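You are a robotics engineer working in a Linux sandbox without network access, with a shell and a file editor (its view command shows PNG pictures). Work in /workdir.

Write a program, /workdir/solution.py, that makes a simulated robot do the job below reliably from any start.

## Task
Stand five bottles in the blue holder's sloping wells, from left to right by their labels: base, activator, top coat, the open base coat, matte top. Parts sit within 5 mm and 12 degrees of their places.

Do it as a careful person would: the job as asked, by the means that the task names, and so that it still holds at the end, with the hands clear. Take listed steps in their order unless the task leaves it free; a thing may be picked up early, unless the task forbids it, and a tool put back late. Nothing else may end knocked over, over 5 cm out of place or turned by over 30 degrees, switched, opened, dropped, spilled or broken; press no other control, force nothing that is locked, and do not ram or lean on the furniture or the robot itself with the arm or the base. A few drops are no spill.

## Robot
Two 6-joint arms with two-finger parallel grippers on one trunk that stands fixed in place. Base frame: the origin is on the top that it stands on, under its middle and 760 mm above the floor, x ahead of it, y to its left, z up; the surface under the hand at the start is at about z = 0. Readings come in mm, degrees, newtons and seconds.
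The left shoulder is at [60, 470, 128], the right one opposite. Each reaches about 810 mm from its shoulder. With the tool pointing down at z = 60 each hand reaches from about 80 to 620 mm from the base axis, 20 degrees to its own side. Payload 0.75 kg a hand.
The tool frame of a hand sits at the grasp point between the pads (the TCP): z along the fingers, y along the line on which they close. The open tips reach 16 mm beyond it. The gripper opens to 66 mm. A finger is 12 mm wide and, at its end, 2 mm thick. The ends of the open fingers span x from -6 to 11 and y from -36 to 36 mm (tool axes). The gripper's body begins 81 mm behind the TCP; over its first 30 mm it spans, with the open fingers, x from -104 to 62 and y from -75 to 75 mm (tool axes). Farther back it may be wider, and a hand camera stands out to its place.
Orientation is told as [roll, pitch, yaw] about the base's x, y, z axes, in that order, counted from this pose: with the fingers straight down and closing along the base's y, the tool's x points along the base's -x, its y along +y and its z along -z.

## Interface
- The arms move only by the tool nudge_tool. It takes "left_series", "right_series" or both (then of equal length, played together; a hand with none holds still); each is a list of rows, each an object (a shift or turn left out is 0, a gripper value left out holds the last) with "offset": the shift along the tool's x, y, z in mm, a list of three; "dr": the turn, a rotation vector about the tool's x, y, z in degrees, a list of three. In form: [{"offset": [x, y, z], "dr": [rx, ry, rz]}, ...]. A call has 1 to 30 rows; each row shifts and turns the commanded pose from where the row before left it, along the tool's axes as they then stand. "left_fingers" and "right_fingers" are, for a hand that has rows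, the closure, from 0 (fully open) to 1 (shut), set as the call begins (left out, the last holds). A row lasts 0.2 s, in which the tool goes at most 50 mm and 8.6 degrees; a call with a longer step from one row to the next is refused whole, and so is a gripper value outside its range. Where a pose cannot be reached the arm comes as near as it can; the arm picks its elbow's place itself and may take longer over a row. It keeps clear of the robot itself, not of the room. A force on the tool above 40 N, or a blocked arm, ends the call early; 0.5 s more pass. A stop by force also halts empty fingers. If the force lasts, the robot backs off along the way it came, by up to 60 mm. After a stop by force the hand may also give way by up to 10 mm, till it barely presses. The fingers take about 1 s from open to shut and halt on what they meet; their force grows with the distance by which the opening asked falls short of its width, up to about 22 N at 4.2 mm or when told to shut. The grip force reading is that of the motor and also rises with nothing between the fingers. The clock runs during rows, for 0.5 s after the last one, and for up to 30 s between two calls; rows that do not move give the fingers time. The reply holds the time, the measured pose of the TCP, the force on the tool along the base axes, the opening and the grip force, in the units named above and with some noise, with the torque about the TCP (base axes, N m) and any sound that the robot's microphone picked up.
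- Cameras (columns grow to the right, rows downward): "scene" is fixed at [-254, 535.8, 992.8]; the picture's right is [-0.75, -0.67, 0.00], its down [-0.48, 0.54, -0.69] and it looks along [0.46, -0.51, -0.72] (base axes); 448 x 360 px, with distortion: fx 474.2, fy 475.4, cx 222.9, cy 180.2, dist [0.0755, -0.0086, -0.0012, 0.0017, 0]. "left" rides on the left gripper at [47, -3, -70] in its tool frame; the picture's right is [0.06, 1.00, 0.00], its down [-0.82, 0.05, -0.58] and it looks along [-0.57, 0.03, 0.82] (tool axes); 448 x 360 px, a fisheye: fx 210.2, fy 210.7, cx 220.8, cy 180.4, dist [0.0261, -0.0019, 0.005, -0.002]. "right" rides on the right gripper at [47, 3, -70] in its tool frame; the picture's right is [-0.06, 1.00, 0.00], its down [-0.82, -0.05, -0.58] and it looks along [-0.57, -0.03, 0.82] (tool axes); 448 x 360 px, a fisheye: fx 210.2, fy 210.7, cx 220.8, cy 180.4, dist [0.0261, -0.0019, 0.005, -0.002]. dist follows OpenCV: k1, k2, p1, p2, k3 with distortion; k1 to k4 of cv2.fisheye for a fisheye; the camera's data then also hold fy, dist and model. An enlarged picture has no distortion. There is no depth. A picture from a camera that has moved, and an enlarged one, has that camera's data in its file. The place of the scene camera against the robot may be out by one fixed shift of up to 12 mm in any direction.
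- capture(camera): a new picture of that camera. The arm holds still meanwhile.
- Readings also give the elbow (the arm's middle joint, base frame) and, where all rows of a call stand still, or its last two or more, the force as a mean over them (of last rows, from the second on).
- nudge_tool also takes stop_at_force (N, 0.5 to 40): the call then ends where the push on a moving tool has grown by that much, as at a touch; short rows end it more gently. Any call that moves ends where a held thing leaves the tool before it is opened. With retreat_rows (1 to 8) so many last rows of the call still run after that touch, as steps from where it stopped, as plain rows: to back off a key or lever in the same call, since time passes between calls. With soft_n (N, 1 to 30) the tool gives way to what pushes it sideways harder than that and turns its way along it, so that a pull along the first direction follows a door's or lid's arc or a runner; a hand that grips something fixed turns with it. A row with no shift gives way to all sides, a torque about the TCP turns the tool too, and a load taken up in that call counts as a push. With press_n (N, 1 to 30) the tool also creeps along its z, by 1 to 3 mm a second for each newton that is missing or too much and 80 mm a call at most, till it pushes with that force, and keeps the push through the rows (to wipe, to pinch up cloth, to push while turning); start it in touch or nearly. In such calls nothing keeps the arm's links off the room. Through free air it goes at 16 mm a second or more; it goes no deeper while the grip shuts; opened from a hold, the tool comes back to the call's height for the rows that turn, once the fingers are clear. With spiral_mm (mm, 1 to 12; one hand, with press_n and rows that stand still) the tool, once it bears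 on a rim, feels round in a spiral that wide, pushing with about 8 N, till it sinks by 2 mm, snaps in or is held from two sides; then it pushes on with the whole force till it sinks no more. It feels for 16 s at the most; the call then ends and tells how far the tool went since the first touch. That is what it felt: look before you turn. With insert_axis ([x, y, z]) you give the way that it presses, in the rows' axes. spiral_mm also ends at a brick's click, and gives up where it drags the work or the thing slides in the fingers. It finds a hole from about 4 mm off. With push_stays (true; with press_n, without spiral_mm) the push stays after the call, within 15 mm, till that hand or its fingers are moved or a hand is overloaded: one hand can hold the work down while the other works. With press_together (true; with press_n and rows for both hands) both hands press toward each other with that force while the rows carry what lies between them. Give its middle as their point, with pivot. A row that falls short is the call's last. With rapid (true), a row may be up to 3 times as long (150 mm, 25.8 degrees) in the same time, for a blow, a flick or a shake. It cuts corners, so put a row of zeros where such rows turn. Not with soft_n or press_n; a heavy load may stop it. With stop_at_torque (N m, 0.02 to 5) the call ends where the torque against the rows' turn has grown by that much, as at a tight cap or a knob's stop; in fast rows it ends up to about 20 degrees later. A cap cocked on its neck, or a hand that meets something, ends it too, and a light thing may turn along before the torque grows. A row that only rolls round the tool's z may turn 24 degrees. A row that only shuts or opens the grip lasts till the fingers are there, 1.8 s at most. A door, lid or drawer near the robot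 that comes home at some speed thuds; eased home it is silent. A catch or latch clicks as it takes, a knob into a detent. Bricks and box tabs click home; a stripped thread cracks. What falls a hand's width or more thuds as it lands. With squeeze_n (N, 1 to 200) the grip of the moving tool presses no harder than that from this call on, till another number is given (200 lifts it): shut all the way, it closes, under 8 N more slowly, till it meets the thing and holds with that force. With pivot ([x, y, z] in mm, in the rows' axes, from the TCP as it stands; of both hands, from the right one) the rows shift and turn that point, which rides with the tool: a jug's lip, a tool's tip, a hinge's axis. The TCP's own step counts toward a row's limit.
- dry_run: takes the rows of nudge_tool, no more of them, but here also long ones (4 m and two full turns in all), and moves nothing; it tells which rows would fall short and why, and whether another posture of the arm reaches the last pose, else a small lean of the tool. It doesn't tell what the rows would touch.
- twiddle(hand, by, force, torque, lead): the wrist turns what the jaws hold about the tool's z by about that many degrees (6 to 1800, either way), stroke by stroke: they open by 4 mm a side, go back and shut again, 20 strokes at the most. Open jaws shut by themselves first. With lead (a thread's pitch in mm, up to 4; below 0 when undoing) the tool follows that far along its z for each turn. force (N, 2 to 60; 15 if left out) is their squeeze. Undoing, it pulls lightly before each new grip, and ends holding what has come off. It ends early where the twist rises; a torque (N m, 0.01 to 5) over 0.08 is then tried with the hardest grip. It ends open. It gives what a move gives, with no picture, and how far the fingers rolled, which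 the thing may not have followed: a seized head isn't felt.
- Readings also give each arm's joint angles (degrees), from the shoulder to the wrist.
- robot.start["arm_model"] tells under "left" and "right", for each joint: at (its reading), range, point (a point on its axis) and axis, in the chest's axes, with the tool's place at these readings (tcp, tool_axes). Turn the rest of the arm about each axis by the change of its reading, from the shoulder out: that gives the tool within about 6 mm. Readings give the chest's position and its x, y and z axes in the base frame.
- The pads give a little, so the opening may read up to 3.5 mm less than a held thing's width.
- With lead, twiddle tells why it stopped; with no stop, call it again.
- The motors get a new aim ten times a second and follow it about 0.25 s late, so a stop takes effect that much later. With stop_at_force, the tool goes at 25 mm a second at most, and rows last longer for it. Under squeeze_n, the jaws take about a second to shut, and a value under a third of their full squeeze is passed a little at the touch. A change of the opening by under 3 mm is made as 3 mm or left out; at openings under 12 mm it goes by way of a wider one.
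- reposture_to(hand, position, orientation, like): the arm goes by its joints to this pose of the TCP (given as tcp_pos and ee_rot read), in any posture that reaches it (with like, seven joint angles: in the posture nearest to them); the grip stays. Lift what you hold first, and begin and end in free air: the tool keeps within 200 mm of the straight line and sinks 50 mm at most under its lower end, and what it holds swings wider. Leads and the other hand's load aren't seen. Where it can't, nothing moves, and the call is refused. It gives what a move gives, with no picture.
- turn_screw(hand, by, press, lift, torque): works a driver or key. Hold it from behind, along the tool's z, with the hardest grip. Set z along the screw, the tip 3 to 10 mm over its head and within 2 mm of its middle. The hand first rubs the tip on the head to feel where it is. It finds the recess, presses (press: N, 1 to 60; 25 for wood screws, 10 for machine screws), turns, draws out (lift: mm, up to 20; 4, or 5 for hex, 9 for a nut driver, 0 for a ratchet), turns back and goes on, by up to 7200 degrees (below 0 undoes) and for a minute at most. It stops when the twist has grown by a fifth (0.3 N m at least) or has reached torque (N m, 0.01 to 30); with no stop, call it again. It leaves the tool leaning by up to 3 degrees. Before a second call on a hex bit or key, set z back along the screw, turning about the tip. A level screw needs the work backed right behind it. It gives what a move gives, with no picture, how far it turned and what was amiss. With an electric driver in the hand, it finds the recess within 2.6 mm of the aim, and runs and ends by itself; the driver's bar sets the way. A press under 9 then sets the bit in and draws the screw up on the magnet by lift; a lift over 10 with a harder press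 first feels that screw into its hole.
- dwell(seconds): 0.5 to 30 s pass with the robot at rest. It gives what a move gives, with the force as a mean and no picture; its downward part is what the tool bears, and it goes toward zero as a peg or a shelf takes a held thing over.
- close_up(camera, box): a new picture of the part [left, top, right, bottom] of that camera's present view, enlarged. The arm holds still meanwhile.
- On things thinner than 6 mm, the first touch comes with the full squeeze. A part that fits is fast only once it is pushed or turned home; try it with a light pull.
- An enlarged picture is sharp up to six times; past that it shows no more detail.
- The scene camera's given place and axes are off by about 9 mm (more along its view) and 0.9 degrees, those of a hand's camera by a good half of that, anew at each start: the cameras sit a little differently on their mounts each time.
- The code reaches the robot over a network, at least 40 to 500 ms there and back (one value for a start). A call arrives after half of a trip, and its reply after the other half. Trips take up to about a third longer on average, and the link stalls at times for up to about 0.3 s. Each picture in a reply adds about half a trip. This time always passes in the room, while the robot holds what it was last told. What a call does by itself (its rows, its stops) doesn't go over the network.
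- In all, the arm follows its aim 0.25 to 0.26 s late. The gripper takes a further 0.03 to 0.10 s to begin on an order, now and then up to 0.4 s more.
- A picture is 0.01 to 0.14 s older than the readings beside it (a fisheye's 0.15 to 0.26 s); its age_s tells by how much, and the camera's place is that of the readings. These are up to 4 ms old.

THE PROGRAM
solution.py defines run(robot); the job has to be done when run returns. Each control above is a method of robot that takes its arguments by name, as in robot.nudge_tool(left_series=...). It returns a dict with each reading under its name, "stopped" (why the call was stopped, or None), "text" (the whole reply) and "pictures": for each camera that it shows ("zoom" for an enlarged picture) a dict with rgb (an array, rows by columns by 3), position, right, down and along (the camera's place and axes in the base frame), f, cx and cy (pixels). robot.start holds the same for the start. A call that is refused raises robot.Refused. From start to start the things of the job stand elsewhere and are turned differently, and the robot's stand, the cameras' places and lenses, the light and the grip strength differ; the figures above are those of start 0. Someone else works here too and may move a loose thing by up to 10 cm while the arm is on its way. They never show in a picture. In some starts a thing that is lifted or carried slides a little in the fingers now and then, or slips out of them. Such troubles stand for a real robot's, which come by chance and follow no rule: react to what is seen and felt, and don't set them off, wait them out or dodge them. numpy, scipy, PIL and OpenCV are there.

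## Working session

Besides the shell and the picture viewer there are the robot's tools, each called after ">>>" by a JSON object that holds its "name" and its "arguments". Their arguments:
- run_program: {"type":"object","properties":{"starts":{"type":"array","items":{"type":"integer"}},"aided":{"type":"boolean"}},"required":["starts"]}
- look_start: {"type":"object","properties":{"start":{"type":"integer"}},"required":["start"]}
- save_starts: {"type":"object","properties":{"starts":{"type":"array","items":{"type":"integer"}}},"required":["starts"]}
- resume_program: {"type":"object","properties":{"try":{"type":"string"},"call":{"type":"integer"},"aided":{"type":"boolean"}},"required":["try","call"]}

Start 0 reads:
t: 0.0
left_tcp_pos: [369.0, 194.3, 217.6]
left_ee_rot: [0.5, 0.6, -0.3]
left_contact_force: [-0.7, 0.0, 1.2]
left_wrist_torque: [0.02, 0.01, 0.0]
left_finger_gap: 66.1
left_grip_force: 0.1
left_joint angles: [41.8, 11.3, 0.0, 77.4, 0.0, 92.1, 41.4]
left_elbow: [146.9, 392.1, 411.0]
right_tcp_pos: [330.9, -121.4, 217.2]
right_ee_rot: [-0.5, 0.6, 0.2]
right_contact_force: [-0.4, 0.0, 0.4]
right_wrist_torque: [0.03, -0.02, -0.04]
right_finger_gap: 66.1
right_grip_force: 0.2
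right_joint angles: [52.1, 17.1, 0.0, 69.2, 0.1, 94.5, 51.8]
right_elbow: [148.9, -356.1, 396.8]
chest position: [0.0, 0.2, 127.9]
chest axes: [[1.0, -0.0002, 0.0], [0.0002, 1.0, 0.0], [0.0, 0.0, 1.0]]
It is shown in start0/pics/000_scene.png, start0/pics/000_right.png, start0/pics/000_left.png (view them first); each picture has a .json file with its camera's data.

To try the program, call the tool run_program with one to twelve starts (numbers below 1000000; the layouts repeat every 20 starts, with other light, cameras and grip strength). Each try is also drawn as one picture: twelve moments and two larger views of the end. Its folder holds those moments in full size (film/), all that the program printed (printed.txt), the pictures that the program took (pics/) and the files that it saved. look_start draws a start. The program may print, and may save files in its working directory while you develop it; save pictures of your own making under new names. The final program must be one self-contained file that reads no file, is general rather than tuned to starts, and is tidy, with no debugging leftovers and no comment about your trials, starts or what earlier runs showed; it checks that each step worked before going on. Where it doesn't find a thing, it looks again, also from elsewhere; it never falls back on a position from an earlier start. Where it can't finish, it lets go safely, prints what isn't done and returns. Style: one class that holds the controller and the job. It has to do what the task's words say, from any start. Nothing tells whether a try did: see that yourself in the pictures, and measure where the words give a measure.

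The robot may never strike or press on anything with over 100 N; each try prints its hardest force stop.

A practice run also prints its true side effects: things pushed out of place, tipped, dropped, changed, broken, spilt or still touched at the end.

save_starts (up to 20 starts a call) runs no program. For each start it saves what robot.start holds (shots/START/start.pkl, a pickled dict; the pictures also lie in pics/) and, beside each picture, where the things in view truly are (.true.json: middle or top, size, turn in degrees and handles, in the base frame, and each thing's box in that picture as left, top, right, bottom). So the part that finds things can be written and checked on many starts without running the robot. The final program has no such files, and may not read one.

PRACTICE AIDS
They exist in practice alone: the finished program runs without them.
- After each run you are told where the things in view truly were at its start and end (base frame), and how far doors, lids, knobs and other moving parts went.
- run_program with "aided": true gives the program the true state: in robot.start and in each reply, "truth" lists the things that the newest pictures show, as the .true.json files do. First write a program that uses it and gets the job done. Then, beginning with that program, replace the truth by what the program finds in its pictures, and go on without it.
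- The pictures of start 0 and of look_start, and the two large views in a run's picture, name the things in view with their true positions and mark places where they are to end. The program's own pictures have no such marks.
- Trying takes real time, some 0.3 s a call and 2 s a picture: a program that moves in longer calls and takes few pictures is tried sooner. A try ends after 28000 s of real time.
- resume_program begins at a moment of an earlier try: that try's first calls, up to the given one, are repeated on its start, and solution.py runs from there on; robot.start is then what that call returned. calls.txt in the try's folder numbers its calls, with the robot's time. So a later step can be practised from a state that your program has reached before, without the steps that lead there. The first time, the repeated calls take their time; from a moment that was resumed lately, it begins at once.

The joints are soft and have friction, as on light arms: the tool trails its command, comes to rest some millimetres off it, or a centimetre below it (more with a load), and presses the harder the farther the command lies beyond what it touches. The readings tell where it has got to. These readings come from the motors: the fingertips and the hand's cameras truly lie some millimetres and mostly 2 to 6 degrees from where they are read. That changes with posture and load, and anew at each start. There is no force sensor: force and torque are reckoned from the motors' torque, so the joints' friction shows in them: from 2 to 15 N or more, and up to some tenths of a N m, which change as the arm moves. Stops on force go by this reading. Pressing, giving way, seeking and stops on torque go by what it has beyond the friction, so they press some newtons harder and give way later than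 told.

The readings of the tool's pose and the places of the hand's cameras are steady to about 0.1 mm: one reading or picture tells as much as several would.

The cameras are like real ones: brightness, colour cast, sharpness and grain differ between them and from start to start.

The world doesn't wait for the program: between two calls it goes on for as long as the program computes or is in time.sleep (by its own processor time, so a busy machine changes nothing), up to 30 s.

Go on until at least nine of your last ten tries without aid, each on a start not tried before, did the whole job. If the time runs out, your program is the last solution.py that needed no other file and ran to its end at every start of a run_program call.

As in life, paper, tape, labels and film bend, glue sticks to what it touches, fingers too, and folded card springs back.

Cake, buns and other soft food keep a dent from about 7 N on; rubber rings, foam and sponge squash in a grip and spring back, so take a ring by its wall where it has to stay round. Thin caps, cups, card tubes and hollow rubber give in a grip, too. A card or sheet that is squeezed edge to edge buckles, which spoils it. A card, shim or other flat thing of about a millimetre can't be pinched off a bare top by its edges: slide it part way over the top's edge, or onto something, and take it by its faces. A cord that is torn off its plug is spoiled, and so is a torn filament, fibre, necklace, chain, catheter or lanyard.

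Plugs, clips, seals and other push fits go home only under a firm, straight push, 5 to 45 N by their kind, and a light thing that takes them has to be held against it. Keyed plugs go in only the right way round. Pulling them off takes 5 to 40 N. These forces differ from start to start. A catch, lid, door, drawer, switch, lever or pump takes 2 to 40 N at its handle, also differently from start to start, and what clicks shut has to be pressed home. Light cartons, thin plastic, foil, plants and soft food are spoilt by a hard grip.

```bash
cd /workdir; ls -laR . | head -50; cat start0/pics/*.json; nproc; free -g; python3 -c "import cv2, numpy, scipy; print(cv2.__version__, numpy.__version__, scipy.__version__)"; python3 --version; pip list 2>/dev/null
```

```text
.:
total 16
drwxr-xr-x  4 agent agent 4096 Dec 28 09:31 .
drwxr-xr-x 22 root  root  4096 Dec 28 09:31 ..
drwxr-xr-x  2 agent agent 4096 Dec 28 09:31 pics
drwxr-xr-x  3 agent agent 4096 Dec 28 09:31 start0

./pics:
total 8
drwxr-xr-x 2 agent agent 4096 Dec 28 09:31 .
drwxr-xr-x 4 agent agent 4096 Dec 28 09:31 ..

./start0:
total 12
drwxr-xr-x 3 agent agent 4096 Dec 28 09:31 .
drwxr-xr-x 4 agent agent 4096 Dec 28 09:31 ..
drwxr-xr-x 2 agent agent 4096 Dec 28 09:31 pics

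./start0/pics:
total 804
drwxr-xr-x 2 agent agent   4096 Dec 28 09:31 .
drwxr-xr-x 3 agent agent   4096 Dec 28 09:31 ..
-rw-r--r-- 1 agent agent    268 Jan  1  1970 000_left.json
-rw-r--r-- 1 agent agent 250314 Jan  1  1970 000_left.png
-rw-r--r-- 1 agent agent    273 Jan  1  1970 000_right.json
-rw-r--r-- 1 agent agent 273048 Jan  1  1970 000_right.png
-rw-r--r-- 1 agent agent    276 Jan  1  1970 000_scene.json
-rw-r--r-- 1 agent agent 273292 Jan  1  1970 000_scene.png
{"position": [322.0, 191.1, 287.9], "right": [-0.0545, 0.9985, 0.0087], "down": [0.8232, 0.0401, 0.5664], "along": [0.5652, 0.038, -0.824], "f": 210.2, "cx": 220.8, "cy": 180.4, "fy": 210.7, "dist": [0.0261, -0.0019, 0.005, -0.002], "model": "fisheye", "age_s": 0.225}{"position": [284.3, -117.3, 287.2], "right": [0.0545, 0.9984, -0.0115], "down": [0.8229, -0.0383, 0.5669], "along": [0.5656, -0.0403, -0.8237], "f": 210.2, "cx": 220.8, "cy": 180.4, "fy": 210.7, "dist": [0.0261, -0.0019, 0.005, -0.002], "model": "fisheye", "age_s": 0.233}{"position": [-254.0, 535.8, 992.8], "right": [-0.7452, -0.6669, 0.0], "down": [-0.4832, 0.5399, -0.6892], "along": [0.4596, -0.5136, -0.7246], "f": 474.2, "cx": 222.9, "cy": 180.2, "fy": 475.4, "dist": [0.0755, -0.0086, -0.0012, 0.0017, 0], "model": "radial", "age_s": 0.042}2
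               total        used        free      shared  buff/cache   available
Mem:               3           0           3           0           0           3
Swap:              0           0           0
4.12.0 2.3.5 1.16.1
Python 3.13.15
```

View /workdir/start0/pics/000_scene.png

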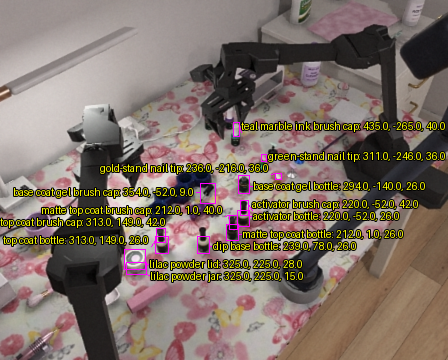

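View /workdir/start0/pics/000_right.png

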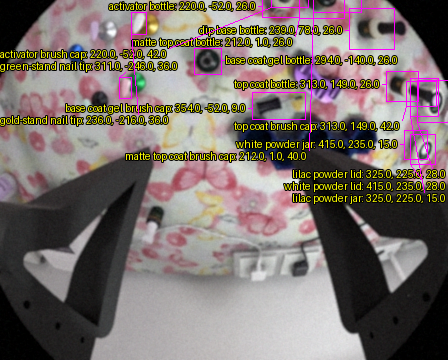

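View /workdir/start0/pics/000_left.png

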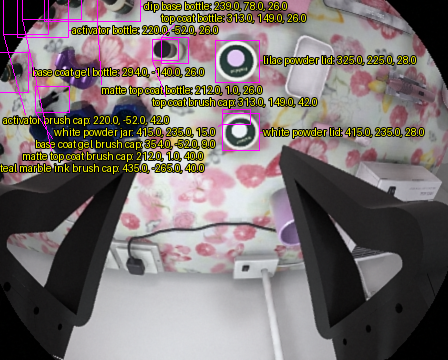

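>>> {"name": "save_starts", "arguments": {"starts": [0,1,2,3,4,5,6,7,8,9,10,11,12,13,14,15,16,17,18,19]}}

```text
shots/0: start.pkl, pics/000_scene.true.json, pics/000_right.true.json, pics/000_left.true.json
shots/1: start.pkl, pics/000_scene.true.json, pics/000_right.true.json, pics/000_left.true.json
shots/2: start.pkl, pics/000_scene.true.json, pics/000_right.true.json, pics/000_left.true.json
shots/3: start.pkl, pics/000_scene.true.json, pics/000_right.true.json, pics/000_left.true.json
shots/4: start.pkl, pics/000_scene.true.json, pics/000_right.true.json, pics/000_left.true.json
shots/5: start.pkl, pics/000_scene.true.json, pics/000_right.true.json, pics/000_left.true.json
shots/6: start.pkl, pics/000_scene.true.json, pics/000_right.true.json, pics/000_left.true.json
shots/7: start.pkl, pics/000_scene.true.json, pics/000_right.true.json, pics/000_left.true.json
shots/8: start.pkl, pics/000_scene.true.json, pics/000_right.true.json, pics/000_left.true.json
shots/9: start.pkl, pics/000_scene.true.json, pics/000_right.true.json, pics/000_left.true.json
shots/10: start.pkl, pics/000_scene.true.json, pics/000_right.true.json, pics/000_left.true.json
shots/11: start.pkl, pics/000_scene.true.json, pics/000_right.true.json, pics/000_left.true.json
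shots/12: start.pkl, pics/000_scene.true.json, pics/000_right.true.json, pics/000_left.true.json
shots/13: start.pkl, pics/000_scene.true.json, pics/000_right.true.json, pics/000_left.true.json
shots/14: start.pkl, pics/000_scene.true.json, pics/000_right.true.json, pics/000_left.true.json
shots/15: start.pkl, pics/000_scene.true.json, pics/000_right.true.json, pics/000_left.true.json
shots/16: start.pkl, pics/000_scene.true.json, pics/000_right.true.json, pics/000_left.true.json
shots/17: start.pkl, pics/000_scene.true.json, pics/000_right.true.json, pics/000_left.true.json
shots/18: start.pkl, pics/000_scene.true.json, pics/000_right.true.json, pics/000_left.true.json
shots/19: start.pkl, pics/000_scene.true.json, pics/000_right.true.json, pics/000_left.true.json
```

>>> {"name": "look_start", "arguments": {"start": 1}}

```text
t: 0.0
left_tcp_pos: [307.5, 173.1, 248.8]
left_ee_rot: [0.7, 0.6, -0.2]
left_contact_force: [1.1, -0.1, -0.2]
left_wrist_torque: [-0.01, 0.01, 0.01]
left_finger_gap: 66.0
left_grip_force: 0.0
left_joint angles: [50.2, 6.1, 0.0, 78.5, 0.1, 96.4, 49.9]
left_elbow: [117.9, 400.1, 420.1]
right_tcp_pos: [335.1, -111.2, 251.8]
right_ee_rot: [-0.7, 0.6, 0.2]
right_contact_force: [0.2, 0.4, 0.0]
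right_wrist_torque: [-0.04, 0.0, 0.02]
right_finger_gap: 66.0
right_grip_force: 0.1
right_joint angles: [52.5, 20.8, 0.0, 56.8, 0.1, 103.3, 52.3]
right_elbow: [159.0, -341.0, 386.9]
chest position: [0.0, -0.2, 128.1]
chest axes: [[1.0, -0.0002, 0.0], [0.0002, 1.0, 0.0], [0.0, 0.0, 1.0]]
pictures: runs/002_start1/pics/000_scene.png, runs/002_start1/pics/000_right.png, runs/002_start1/pics/000_left.png
```

```bash
cd /workdir; ls -R shots/0 runs; cat shots/0/pics/000_scene.true.json; echo; cat shots/0/pics/000_left.true.json; python3 -c "
import pickle
d=pickle.load(open('shots/0/start.pkl','rb'))
for k,v in d.items():
    if k=='pictures':
        for c,p in v.items(): print(c,{a:(b if a!='rgb' else b.shape) for a,b in p.items()})
    else: print(k,repr(v))
"
```

```text
runs:
002_start1

runs/002_start1:
pics

runs/002_start1/pics:
000_left.json
000_left.png
000_right.json
000_right.png
000_scene.json
000_scene.png

shots/0:
pics
start.pkl

shots/0/pics:
000_left.json
000_left.png
000_left.true.json
000_right.json
000_right.png
000_right.true.json
000_scene.json
000_scene.png
000_scene.true.json
{"time_s": 0.0, "things": [{"name": "dip base bottle", "centre": [239.0, 78.0, 26.0], "size": [29.0, 29.0, 52.0], "yaw": -23.0, "tilt": 0, "foot_top_z": [0.0, 53.0], "box": [197, 236, 209, 253]}, {"name": "activator bottle", "centre": [220.0, -52.0, 26.0], "size": [29.0, 29.0, 52.0], "yaw": -110.0, "tilt": 0, "foot_top_z": [0.0, 53.0], "box": [237, 210, 249, 226]}, {"name": "top coat bottle", "centre": [313.0, 149.0, 26.0], "size": [29.0, 29.0, 52.0], "yaw": -55.0, "tilt": 0, "foot_top_z": [0.0, 53.0], "box": [155, 236, 168, 253]}, {"name": "base coat gel bottle", "centre": [294.0, -140.0, 26.0], "size": [29.0, 29.0, 52.0], "yaw": -93.0, "tilt": 0, "foot_top_z": [0.0, 53.0], "box":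 [238, 175, 249, 193]}, {"name": "matte top coat bottle", "centre": [212.0, 1.0, 26.0], "size": [29.0, 29.0, 52.0], "yaw": -44.0, "tilt": 0, "foot_top_z": [0.0, 53.0], "box": [226, 224, 238, 240]}, {"name": "top coat brush cap", "centre": [313.0, 149.0, 42.0], "size": [18.0, 18.0, 69.0], "yaw": -55.0, "tilt": 0, "foot_top_z": [7.0, 76.0], "box": [156, 228, 165, 242]}, {"name": "lilac powder lid", "centre": [325.0, 225.0, 28.0], "size": [49.0, 49.0, 11.0], "yaw": -75.0, "tilt": 0, "foot_top_z": [22.0, 33.0], "box": [124, 249, 145, 269]}, {"name": "white powder lid", "centre": [415.0, 235.0, 28.0], "size": [49.0, 49.0, 11.0], "yaw": -65.0, "tilt": 0, "foot_top_z": [22.0, 33.0]}, {"name": "activator brush cap", "centre": [220.0, -52.0, 42.0], "size": [18.0, 18.0, 69.0], "yaw": -110.0, "tilt": 0, "foot_top_z": [7.0, 76.0], "box": [240, 200, 248, 215]}, {"name": "lilac powder jar", "centre": [325.0, 225.0, 15.0], "size": [47.0, 47.0, 30.0], "yaw": -75.0, "tilt": 0, "foot_top_z": [0.0, 30.0], "box": [126, 262, 146, 274]}, {"name": "white powder jar", "centre": [415.0, 235.0, 15.0], "size": [47.0, 47.0, 30.0], "yaw": -65.0, "tilt": 0, "foot_top_z": [0.0, 30.0]}, {"name": "base coat gel brush cap", "centre": [354.0, -52.0, 9.0], "size": [19.0, 19.0, 70.0], "yaw": 15.0, "tilt": 90, "foot_top_z": [-2.0, 21.0], "box": [200, 183, 215, 203]}, {"name": "green-stand nail tip", "centre": [311.0, -246.0, 36.0], "size": [25.0, 12.0, 3.0], "yaw": -20.0, "tilt": 0, "foot_top_z": [35.0, 38.0], "box": [261, 154, 266, 161]}, {"name": "gold-stand nail tip", "centre": [236.0, -216.0, 36.0], "size": [25.0, 12.0, 3.0], "yaw": -28.0, "tilt": 0, "foot_top_z": [35.0, 38.0], "box": [275, 173, 281, 179]}, {"name": "matte top coat brush cap", "centre": [212.0, 1.0, 40.0], "size": [19.0, 19.0, 70.0], "yaw":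 -44.0, "tilt": 0, "foot_top_z": [6.0, 75.0], "box": [229, 215, 237, 229]}, {"name": "teal marble ink brush cap", "centre": [435.0, -265.0, 40.0], "size": [19.0, 19.0, 70.0], "yaw": -115.0, "tilt": 0, "foot_top_z": [6.0, 75.0], "box": [233, 122, 239, 136]}]}
{"time_s": 0.0, "things": [{"name": "dip base bottle", "centre": [239.0, 78.0, 26.0], "size": [29.0, 29.0, 52.0], "yaw": -23.0, "tilt": 0, "foot_top_z": [0.0, 53.0], "box": [97, -17, 140, 21]}, {"name": "activator bottle", "centre": [220.0, -52.0, 26.0], "size": [29.0, 29.0, 52.0], "yaw": -110.0, "tilt": 0, "foot_top_z": [0.0, 53.0], "box": [17, -13, 68, 37]}, {"name": "top coat bottle", "centre": [313.0, 149.0, 26.0], "size": [29.0, 29.0, 52.0], "yaw": -55.0, "tilt": 0, "foot_top_z": [0.0, 53.0], "box": [161, 37, 188, 63]}, {"name": "base coat gel bottle", "centre": [294.0, -140.0, 26.0], "size": [29.0, 29.0, 52.0], "yaw": -93.0, "tilt": 0, "foot_top_z": [0.0, 53.0], "box": [-11, 52, 28, 92]}, {"name": "matte top coat bottle", "centre": [212.0, 1.0, 26.0], "size": [29.0, 29.0, 52.0], "yaw": -44.0, "tilt": 0, "foot_top_z": [0.0, 53.0], "box": [44, -28, 97, 21]}, {"name": "top coat brush cap", "centre": [313.0, 149.0, 42.0], "size": [18.0, 18.0, 69.0], "yaw": -55.0, "tilt": 0, "foot_top_z": [7.0, 76.0], "box": [152, 39, 178, 60]}, {"name": "lilac powder lid", "centre": [325.0, 225.0, 28.0], "size": [49.0, 49.0, 11.0], "yaw": -75.0, "tilt": 0, "foot_top_z": [22.0, 33.0], "box": [215, 40, 259, 82]}, {"name": "white powder lid", "centre": [415.0, 235.0, 28.0], "size": [49.0, 49.0, 11.0], "yaw": -65.0, "tilt": 0, "foot_top_z": [22.0, 33.0], "box": [222, 113, 259, 150]}, {"name": "activator brush cap", "centre": [220.0, -52.0, 42.0], "size": [18.0, 18.0, 69.0], "yaw": -110.0, "tilt": 0, "foot_top_z": [7.0, 76.0], "box": [3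, -14, 48, 34]}, {"name": "lilac powder jar", "centre": [325.0, 225.0, 15.0], "size": [47.0, 47.0, 30.0], "yaw": -75.0, "tilt": 0, "foot_top_z": [0.0, 30.0]}, {"name": "white powder jar", "centre": [415.0, 235.0, 15.0], "size": [47.0, 47.0, 30.0], "yaw": -65.0, "tilt": 0, "foot_top_z": [0.0, 30.0], "box": [222, 109, 250, 124]}, {"name": "base coat gel brush cap", "centre": [354.0, -52.0, 9.0], "size": [19.0, 19.0, 70.0], "yaw": 15.0, "tilt": 90, "foot_top_z": [-2.0, 21.0], "box": [35, 86, 69, 112]}, {"name": "green-stand nail tip", "centre": [311.0, -246.0, 36.0], "size": [25.0, 12.0, 3.0], "yaw": -20.0, "tilt": 0, "foot_top_z": [35.0, 38.0]}, {"name": "gold-stand nail tip", "centre": [236.0, -216.0, 36.0], "size": [25.0, 12.0, 3.0], "yaw": -28.0, "tilt": 0, "foot_top_z": [35.0, 38.0]}, {"name": "matte top coat brush cap", "centre": [212.0, 1.0, 40.0], "size": [19.0, 19.0, 70.0], "yaw": -44.0, "tilt": 0, "foot_top_z": [6.0, 75.0], "box": [22, -36, 81, 19]}, {"name": "teal marble ink brush cap", "centre": [435.0, -265.0, 40.0], "size": [19.0, 19.0, 70.0], "yaw": -115.0, "tilt": 0, "foot_top_z": [6.0, 75.0], "box": [-26, 152, -9, 169]}]}stopped None
text 't: 0.0\nleft_tcp_pos: [369.0, 194.3, 217.6]\nleft_ee_rot: [0.5, 0.6, -0.3]\nleft_contact_force: [-0.7, 0.0, 1.2]\nleft_wrist_torque: [0.02, 0.01, 0.0]\nleft_finger_gap: 66.1\nleft_grip_force: 0.1\nleft_joint angles: [41.8, 11.3, 0.0, 77.4, 0.0, 92.1, 41.4]\nleft_elbow: [146.9, 392.1, 411.0]\nright_tcp_pos: [330.9, -121.4, 217.2]\nright_ee_rot: [-0.5, 0.6, 0.2]\nright_contact_force: [-0.4, 0.0, 0.4]\nright_wrist_torque: [0.03, -0.02, -0.04]\nright_finger_gap: 66.1\nright_grip_force: 0.2\nright_joint angles: [52.1, 17.1, 0.0, 69.2, 0.1, 94.5, 51.8]\nright_elbow: [148.9, -356.1, 396.8]\nchest position: [0.0, 0.2, 127.9]\nchest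 axes: [[1.0, -0.0002, 0.0], [0.0002, 1.0, 0.0], [0.0, 0.0, 1.0]]'
t 0.0
left_tcp_pos [369.0, 194.3, 217.6]
left_ee_rot [0.5, 0.6, -0.3]
left_contact_force [-0.7, 0.0, 1.2]
left_wrist_torque [0.02, 0.01, 0.0]
left_finger_gap 66.1
left_grip_force 0.1
left_joint angles [41.8, 11.3, 0.0, 77.4, 0.0, 92.1, 41.4]
left_elbow [146.9, 392.1, 411.0]
right_tcp_pos [330.9, -121.4, 217.2]
right_ee_rot [-0.5, 0.6, 0.2]
right_contact_force [-0.4, 0.0, 0.4]
right_wrist_torque [0.03, -0.02, -0.04]
right_finger_gap 66.1
right_grip_force 0.2
right_joint angles [52.1, 17.1, 0.0, 69.2, 0.1, 94.5, 51.8]
right_elbow [148.9, -356.1, 396.8]
chest position [0.0, 0.2, 127.9]
chest axes [[1.0, -0.0002, 0.0], [0.0002, 1.0, 0.0], [0.0, 0.0, 1.0]]
scene {'position': array([-254. ,  535.8,  992.8]), 'right': array([-0.7452, -0.6669,  0.    ]), 'down': array([-0.4832,  0.5399, -0.6892]), 'along': array([ 0.4596, -0.5136, -0.7246]), 'f': 474.2, 'cx': 222.9, 'cy': 180.2, 'fy': 475.4, 'dist': array([ 0.0755, -0.0086, -0.0012,  0.0017,  0.    ]), 'model': 'radial', 'age_s': 0.042, 'rgb': (360, 448, 3)}
right {'position': array([ 284.3, -117.3,  287.2]), 'right': array([ 0.0545,  0.9984, -0.0115]), 'down': array([ 0.8229, -0.0383,  0.5669]), 'along': array([ 0.5656, -0.0403, -0.8237]), 'f': 210.2, 'cx': 220.8, 'cy': 180.4, 'fy': 210.7, 'dist': array([ 0.0261, -0.0019,  0.005 , -0.002 ]), 'model': 'fisheye', 'age_s': 0.233, 'rgb': (360, 448, 3)}
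left {'position': array([322. , 191.1, 287.9]), 'right': array([-0.0545,  0.9985,  0.0087]), 'down': array([0.8232, 0.0401, 0.5664]), 'along': array([ 0.5652,  0.038 , -0.824 ]), 'f': 210.2, 'cx': 220.8, 'cy': 180.4, 'fy': 210.7, 'dist': array([ 0.0261, -0.0019,  0.005 , -0.002 ]), 'model': 'fisheye', 'age_s': 0.225, 'rgb': (360, 448, 3)}
arm_model {'left': {'at': [41.76, 11.25, 0.0, 77.44, 0.03, 92.14, 41.39], 'range': [[-175.0, 175.0], [-104.0, 70.0], [0.0, 0.0], [2.0, 178.0], [-175.0, 175.0], [-105.0, 126.0], [-175.0, 175.0]], 'point': [[60.0, 470.0, -48.0], [60.0, 470.0, 0.0], [60.0, 470.0, 0.0], [147.2, 392.1, 282.6], [296.4, 259.0, 287.2], [371.0, 192.4, 289.5], [369.8, 193.4, 184.7]], 'axis': [[0.0, 0.0, -1.0], [0.666, 0.746, 0.0], [0.0, 0.0, 0.0], [0.666, 0.746, 0.0], [-0.7458, 0.6658, -0.0227], [0.666, 0.746, -0.0005], [0.0112, -0.0094, 0.9999]], 'slides': [False, False, False, False, False, False, False], 'tcp': [368.8, 194.3, 89.7], 'tool_axes': [[-0.9999, 0.0055, 0.0104], [0.0056, 0.9999, 0.0093], [-0.0104, 0.0093, -0.9999]]}, 'right': {'at': [52.07, 17.06, 0.0, 69.23, 0.15, 94.53, 51.77], 'range': [[-175.0, 175.0], [-104.0, 70.0], [0.0, 0.0], [2.0, 178.0], [-175.0, 175.0], [-105.0, 126.0], [-175.0, 175.0]], 'point': [[60.0, -470.0, -48.0], [60.0, -470.0, 0.0], [60.0, -470.0, 0.0], [149.1, -355.7, 269.4], [271.8, -198.3, 282.3], [333.1, -119.5, 288.8], [332.0, -120.6, 184.1]], 'axis': [[0.0, 0.0, 1.0], [-0.7888, 0.6147, 0.0], [0.0, 0.0, 0.0], [-0.7888, 0.6147, 0.0], [0.6134, 0.7871, 0.0648], [-0.7889, 0.6146, 0.0025], [-0.0107, -0.0096, -0.9999]], 'slides': [False, False, False, False, False, False, False], 'tcp': [331.0, -121.5, 89.1], 'tool_axes': [[-0.9999, -0.0046, 0.01], [-0.0047, 0.9999, -0.0096], [-0.0099, -0.0096, -0.9999]]}}
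```

View /workdir/runs/002_start1/pics/000_scene.png

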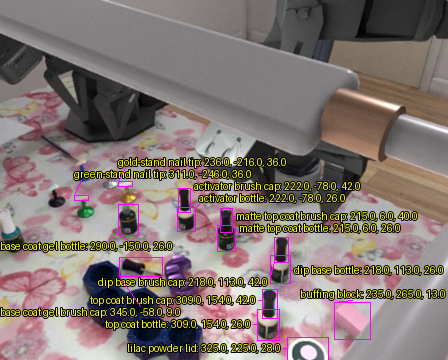

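```bash
cd /workdir; mkdir -p v; python3 -c "
import pickle, cv2, numpy as np
for cam in ['scene','left','right']:
  for part in range(2):
    ims=[]
    for s in range(part*10,part*10+10):
        d=pickle.load(open(f'shots/{s}/start.pkl','rb'))
        im=d['pictures'][cam]['rgb'][:,:,::-1].copy()
        cv2.putText(im,str(s),(5,20),0,0.7,(0,255,0),2)
        ims.append(im)
        if cam=='scene': p=d['pictures'][cam]; print(s,p['position'],p['along'],p['f'],im.shape,d['left_tcp_pos'],d['right_tcp_pos'], d['chest position'])
    ims+= [np.zeros_like(ims[0])]*2
    cv2.imwrite(f'v/{cam}{part}.png',np.vstack([np.hstack(ims[i*4:i*4+4]) for i in range(3)]))
"
```

```text
0 [-254.   535.8  992.8] [ 0.4596 -0.5136 -0.7246] 474.2 (360, 448, 3) [369.0, 194.3, 217.6] [330.9, -121.4, 217.2] [0.0, 0.2, 127.9]
1 [652.9 375.5 574.2] [-0.6207 -0.5045 -0.6002] 474.2 (360, 448, 3) [307.5, 173.1, 248.8] [335.1, -111.2, 251.8] [0.0, -0.2, 128.1]
2 [270.6 844.1 827. ] [-0.0695 -0.7783 -0.624 ] 474.2 (360, 448, 3) [318.9, 150.6, 217.0] [325.5, -137.3, 251.3] [-0.0, 0.1, 127.9]
3 [-214.6 -465.9  550.2] [ 0.5577  0.6745 -0.4837] 474.2 (360, 448, 3) [324.9, 137.2, 240.7] [335.7, -107.0, 216.8] [-0.0, -0.1, 128.0]
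4 [-115.1 -352.   738.6] [ 0.4443  0.5042 -0.7405] 474.2 (360, 448, 3) [344.9, 72.9, 216.3] [310.8, -166.1, 238.6] [-0.0, 0.0, 128.0]
5 [-154.   361.1  677.8] [ 0.5175 -0.5488 -0.6565] 474.2 (360, 448, 3) [329.9, 123.1, 216.6] [338.0, -100.5, 216.5] [0.1, -0.1, 128.1]
6 [-443.9 -634.1  740.1] [ 0.6168  0.6073 -0.5008] 474.2 (360, 448, 3) [371.4, 190.0, 217.6] [329.3, -127.9, 217.7] [0.1, 0.0, 128.0]
7 [-275.9  519.1 1016.4] [ 0.4652 -0.4487 -0.763 ] 474.2 (360, 448, 3) [311.9, 279.4, 326.4] [352.1, -31.6, 215.6] [0.1, -0.0, 128.0]
8 [-213.  -467.4  562.2] [ 0.5615  0.6364 -0.5289] 474.2 (360, 448, 3) [332.1, 117.8, 216.8] [319.0, -149.4, 217.4] [0.1, -0.1, 128.1]
9 [-142.3  438.3  651.9] [ 0.4917 -0.6186 -0.6129] 474.2 (360, 448, 3) [361.1, 209.5, 218.1] [318.9, -151.1, 239.3] [0.0, -0.2, 127.9]
10 [-410.4 -631.   824. ] [ 0.5689  0.5754 -0.5876] 474.2 (360, 448, 3) [287.3, 20.9, 216.1] [279.3, -217.0, 302.8] [0.1, -0.1, 128.0]
11 [ -46.9 -388.8  745.4] [ 0.3579  0.5258 -0.7716] 474.2 (360, 448, 3) [343.7, 73.6, 215.8] [369.4, -191.6, 217.6] [0.0, -0.1, 128.1]
12 [-330.4  578.3  902.9] [ 0.5012 -0.5772 -0.6448] 474.2 (360, 448, 3) [331.1, 120.8, 268.7] [275.1, -87.4, 274.3] [0.0, 0.1, 127.8]
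13 [-393.4 -576.8  894.5] [ 0.5605  0.5145 -0.6489] 474.2 (360, 448, 3) [349.1, 49.3, 216.1] [270.0, -228.3, 324.8] [0.1, -0.1, 127.9]
14 [-102.9  320.4  752.5] [ 0.4186 -0.4964 -0.7605] 474.2 (360, 448, 3) [320.7, 146.2, 217.6] [318.6, -153.3, 238.3] [0.1, 0.1, 127.9]
15 [-118.8 -350.2  719.2] [ 0.4244  0.516  -0.7441] 474.2 (360, 448, 3) [332.2, 117.1, 251.4] [273.3, -90.8, 278.2] [0.0, 0.0, 128.0]
16 [-173.5 -460.3  594.2] [ 0.4874  0.6779 -0.5503] 474.2 (360, 448, 3) [323.6, 140.5, 217.4] [337.3, -102.6, 216.9] [0.1, 0.1, 128.0]
17 [-170.2 -386.8  641.8] [ 0.5352  0.5878 -0.6067] 474.2 (360, 448, 3) [312.2, 165.6, 254.5] [323.7, -140.0, 216.9] [-0.0, 0.0, 128.0]
18 [-234.9  440.2 1052.6] [ 0.4186 -0.4474 -0.7903] 474.2 (360, 448, 3) [315.4, 157.9, 279.7] [340.2, -95.2, 216.9] [0.2, -0.1, 128.0]
19 [-146.  -296.   774.4] [ 0.5415  0.3267 -0.7746] 449.3 (360, 448, 3) [346.4, 63.3, 216.1] [368.4, -307.5, 218.4] [-0.1, -0.0, 127.9]
```

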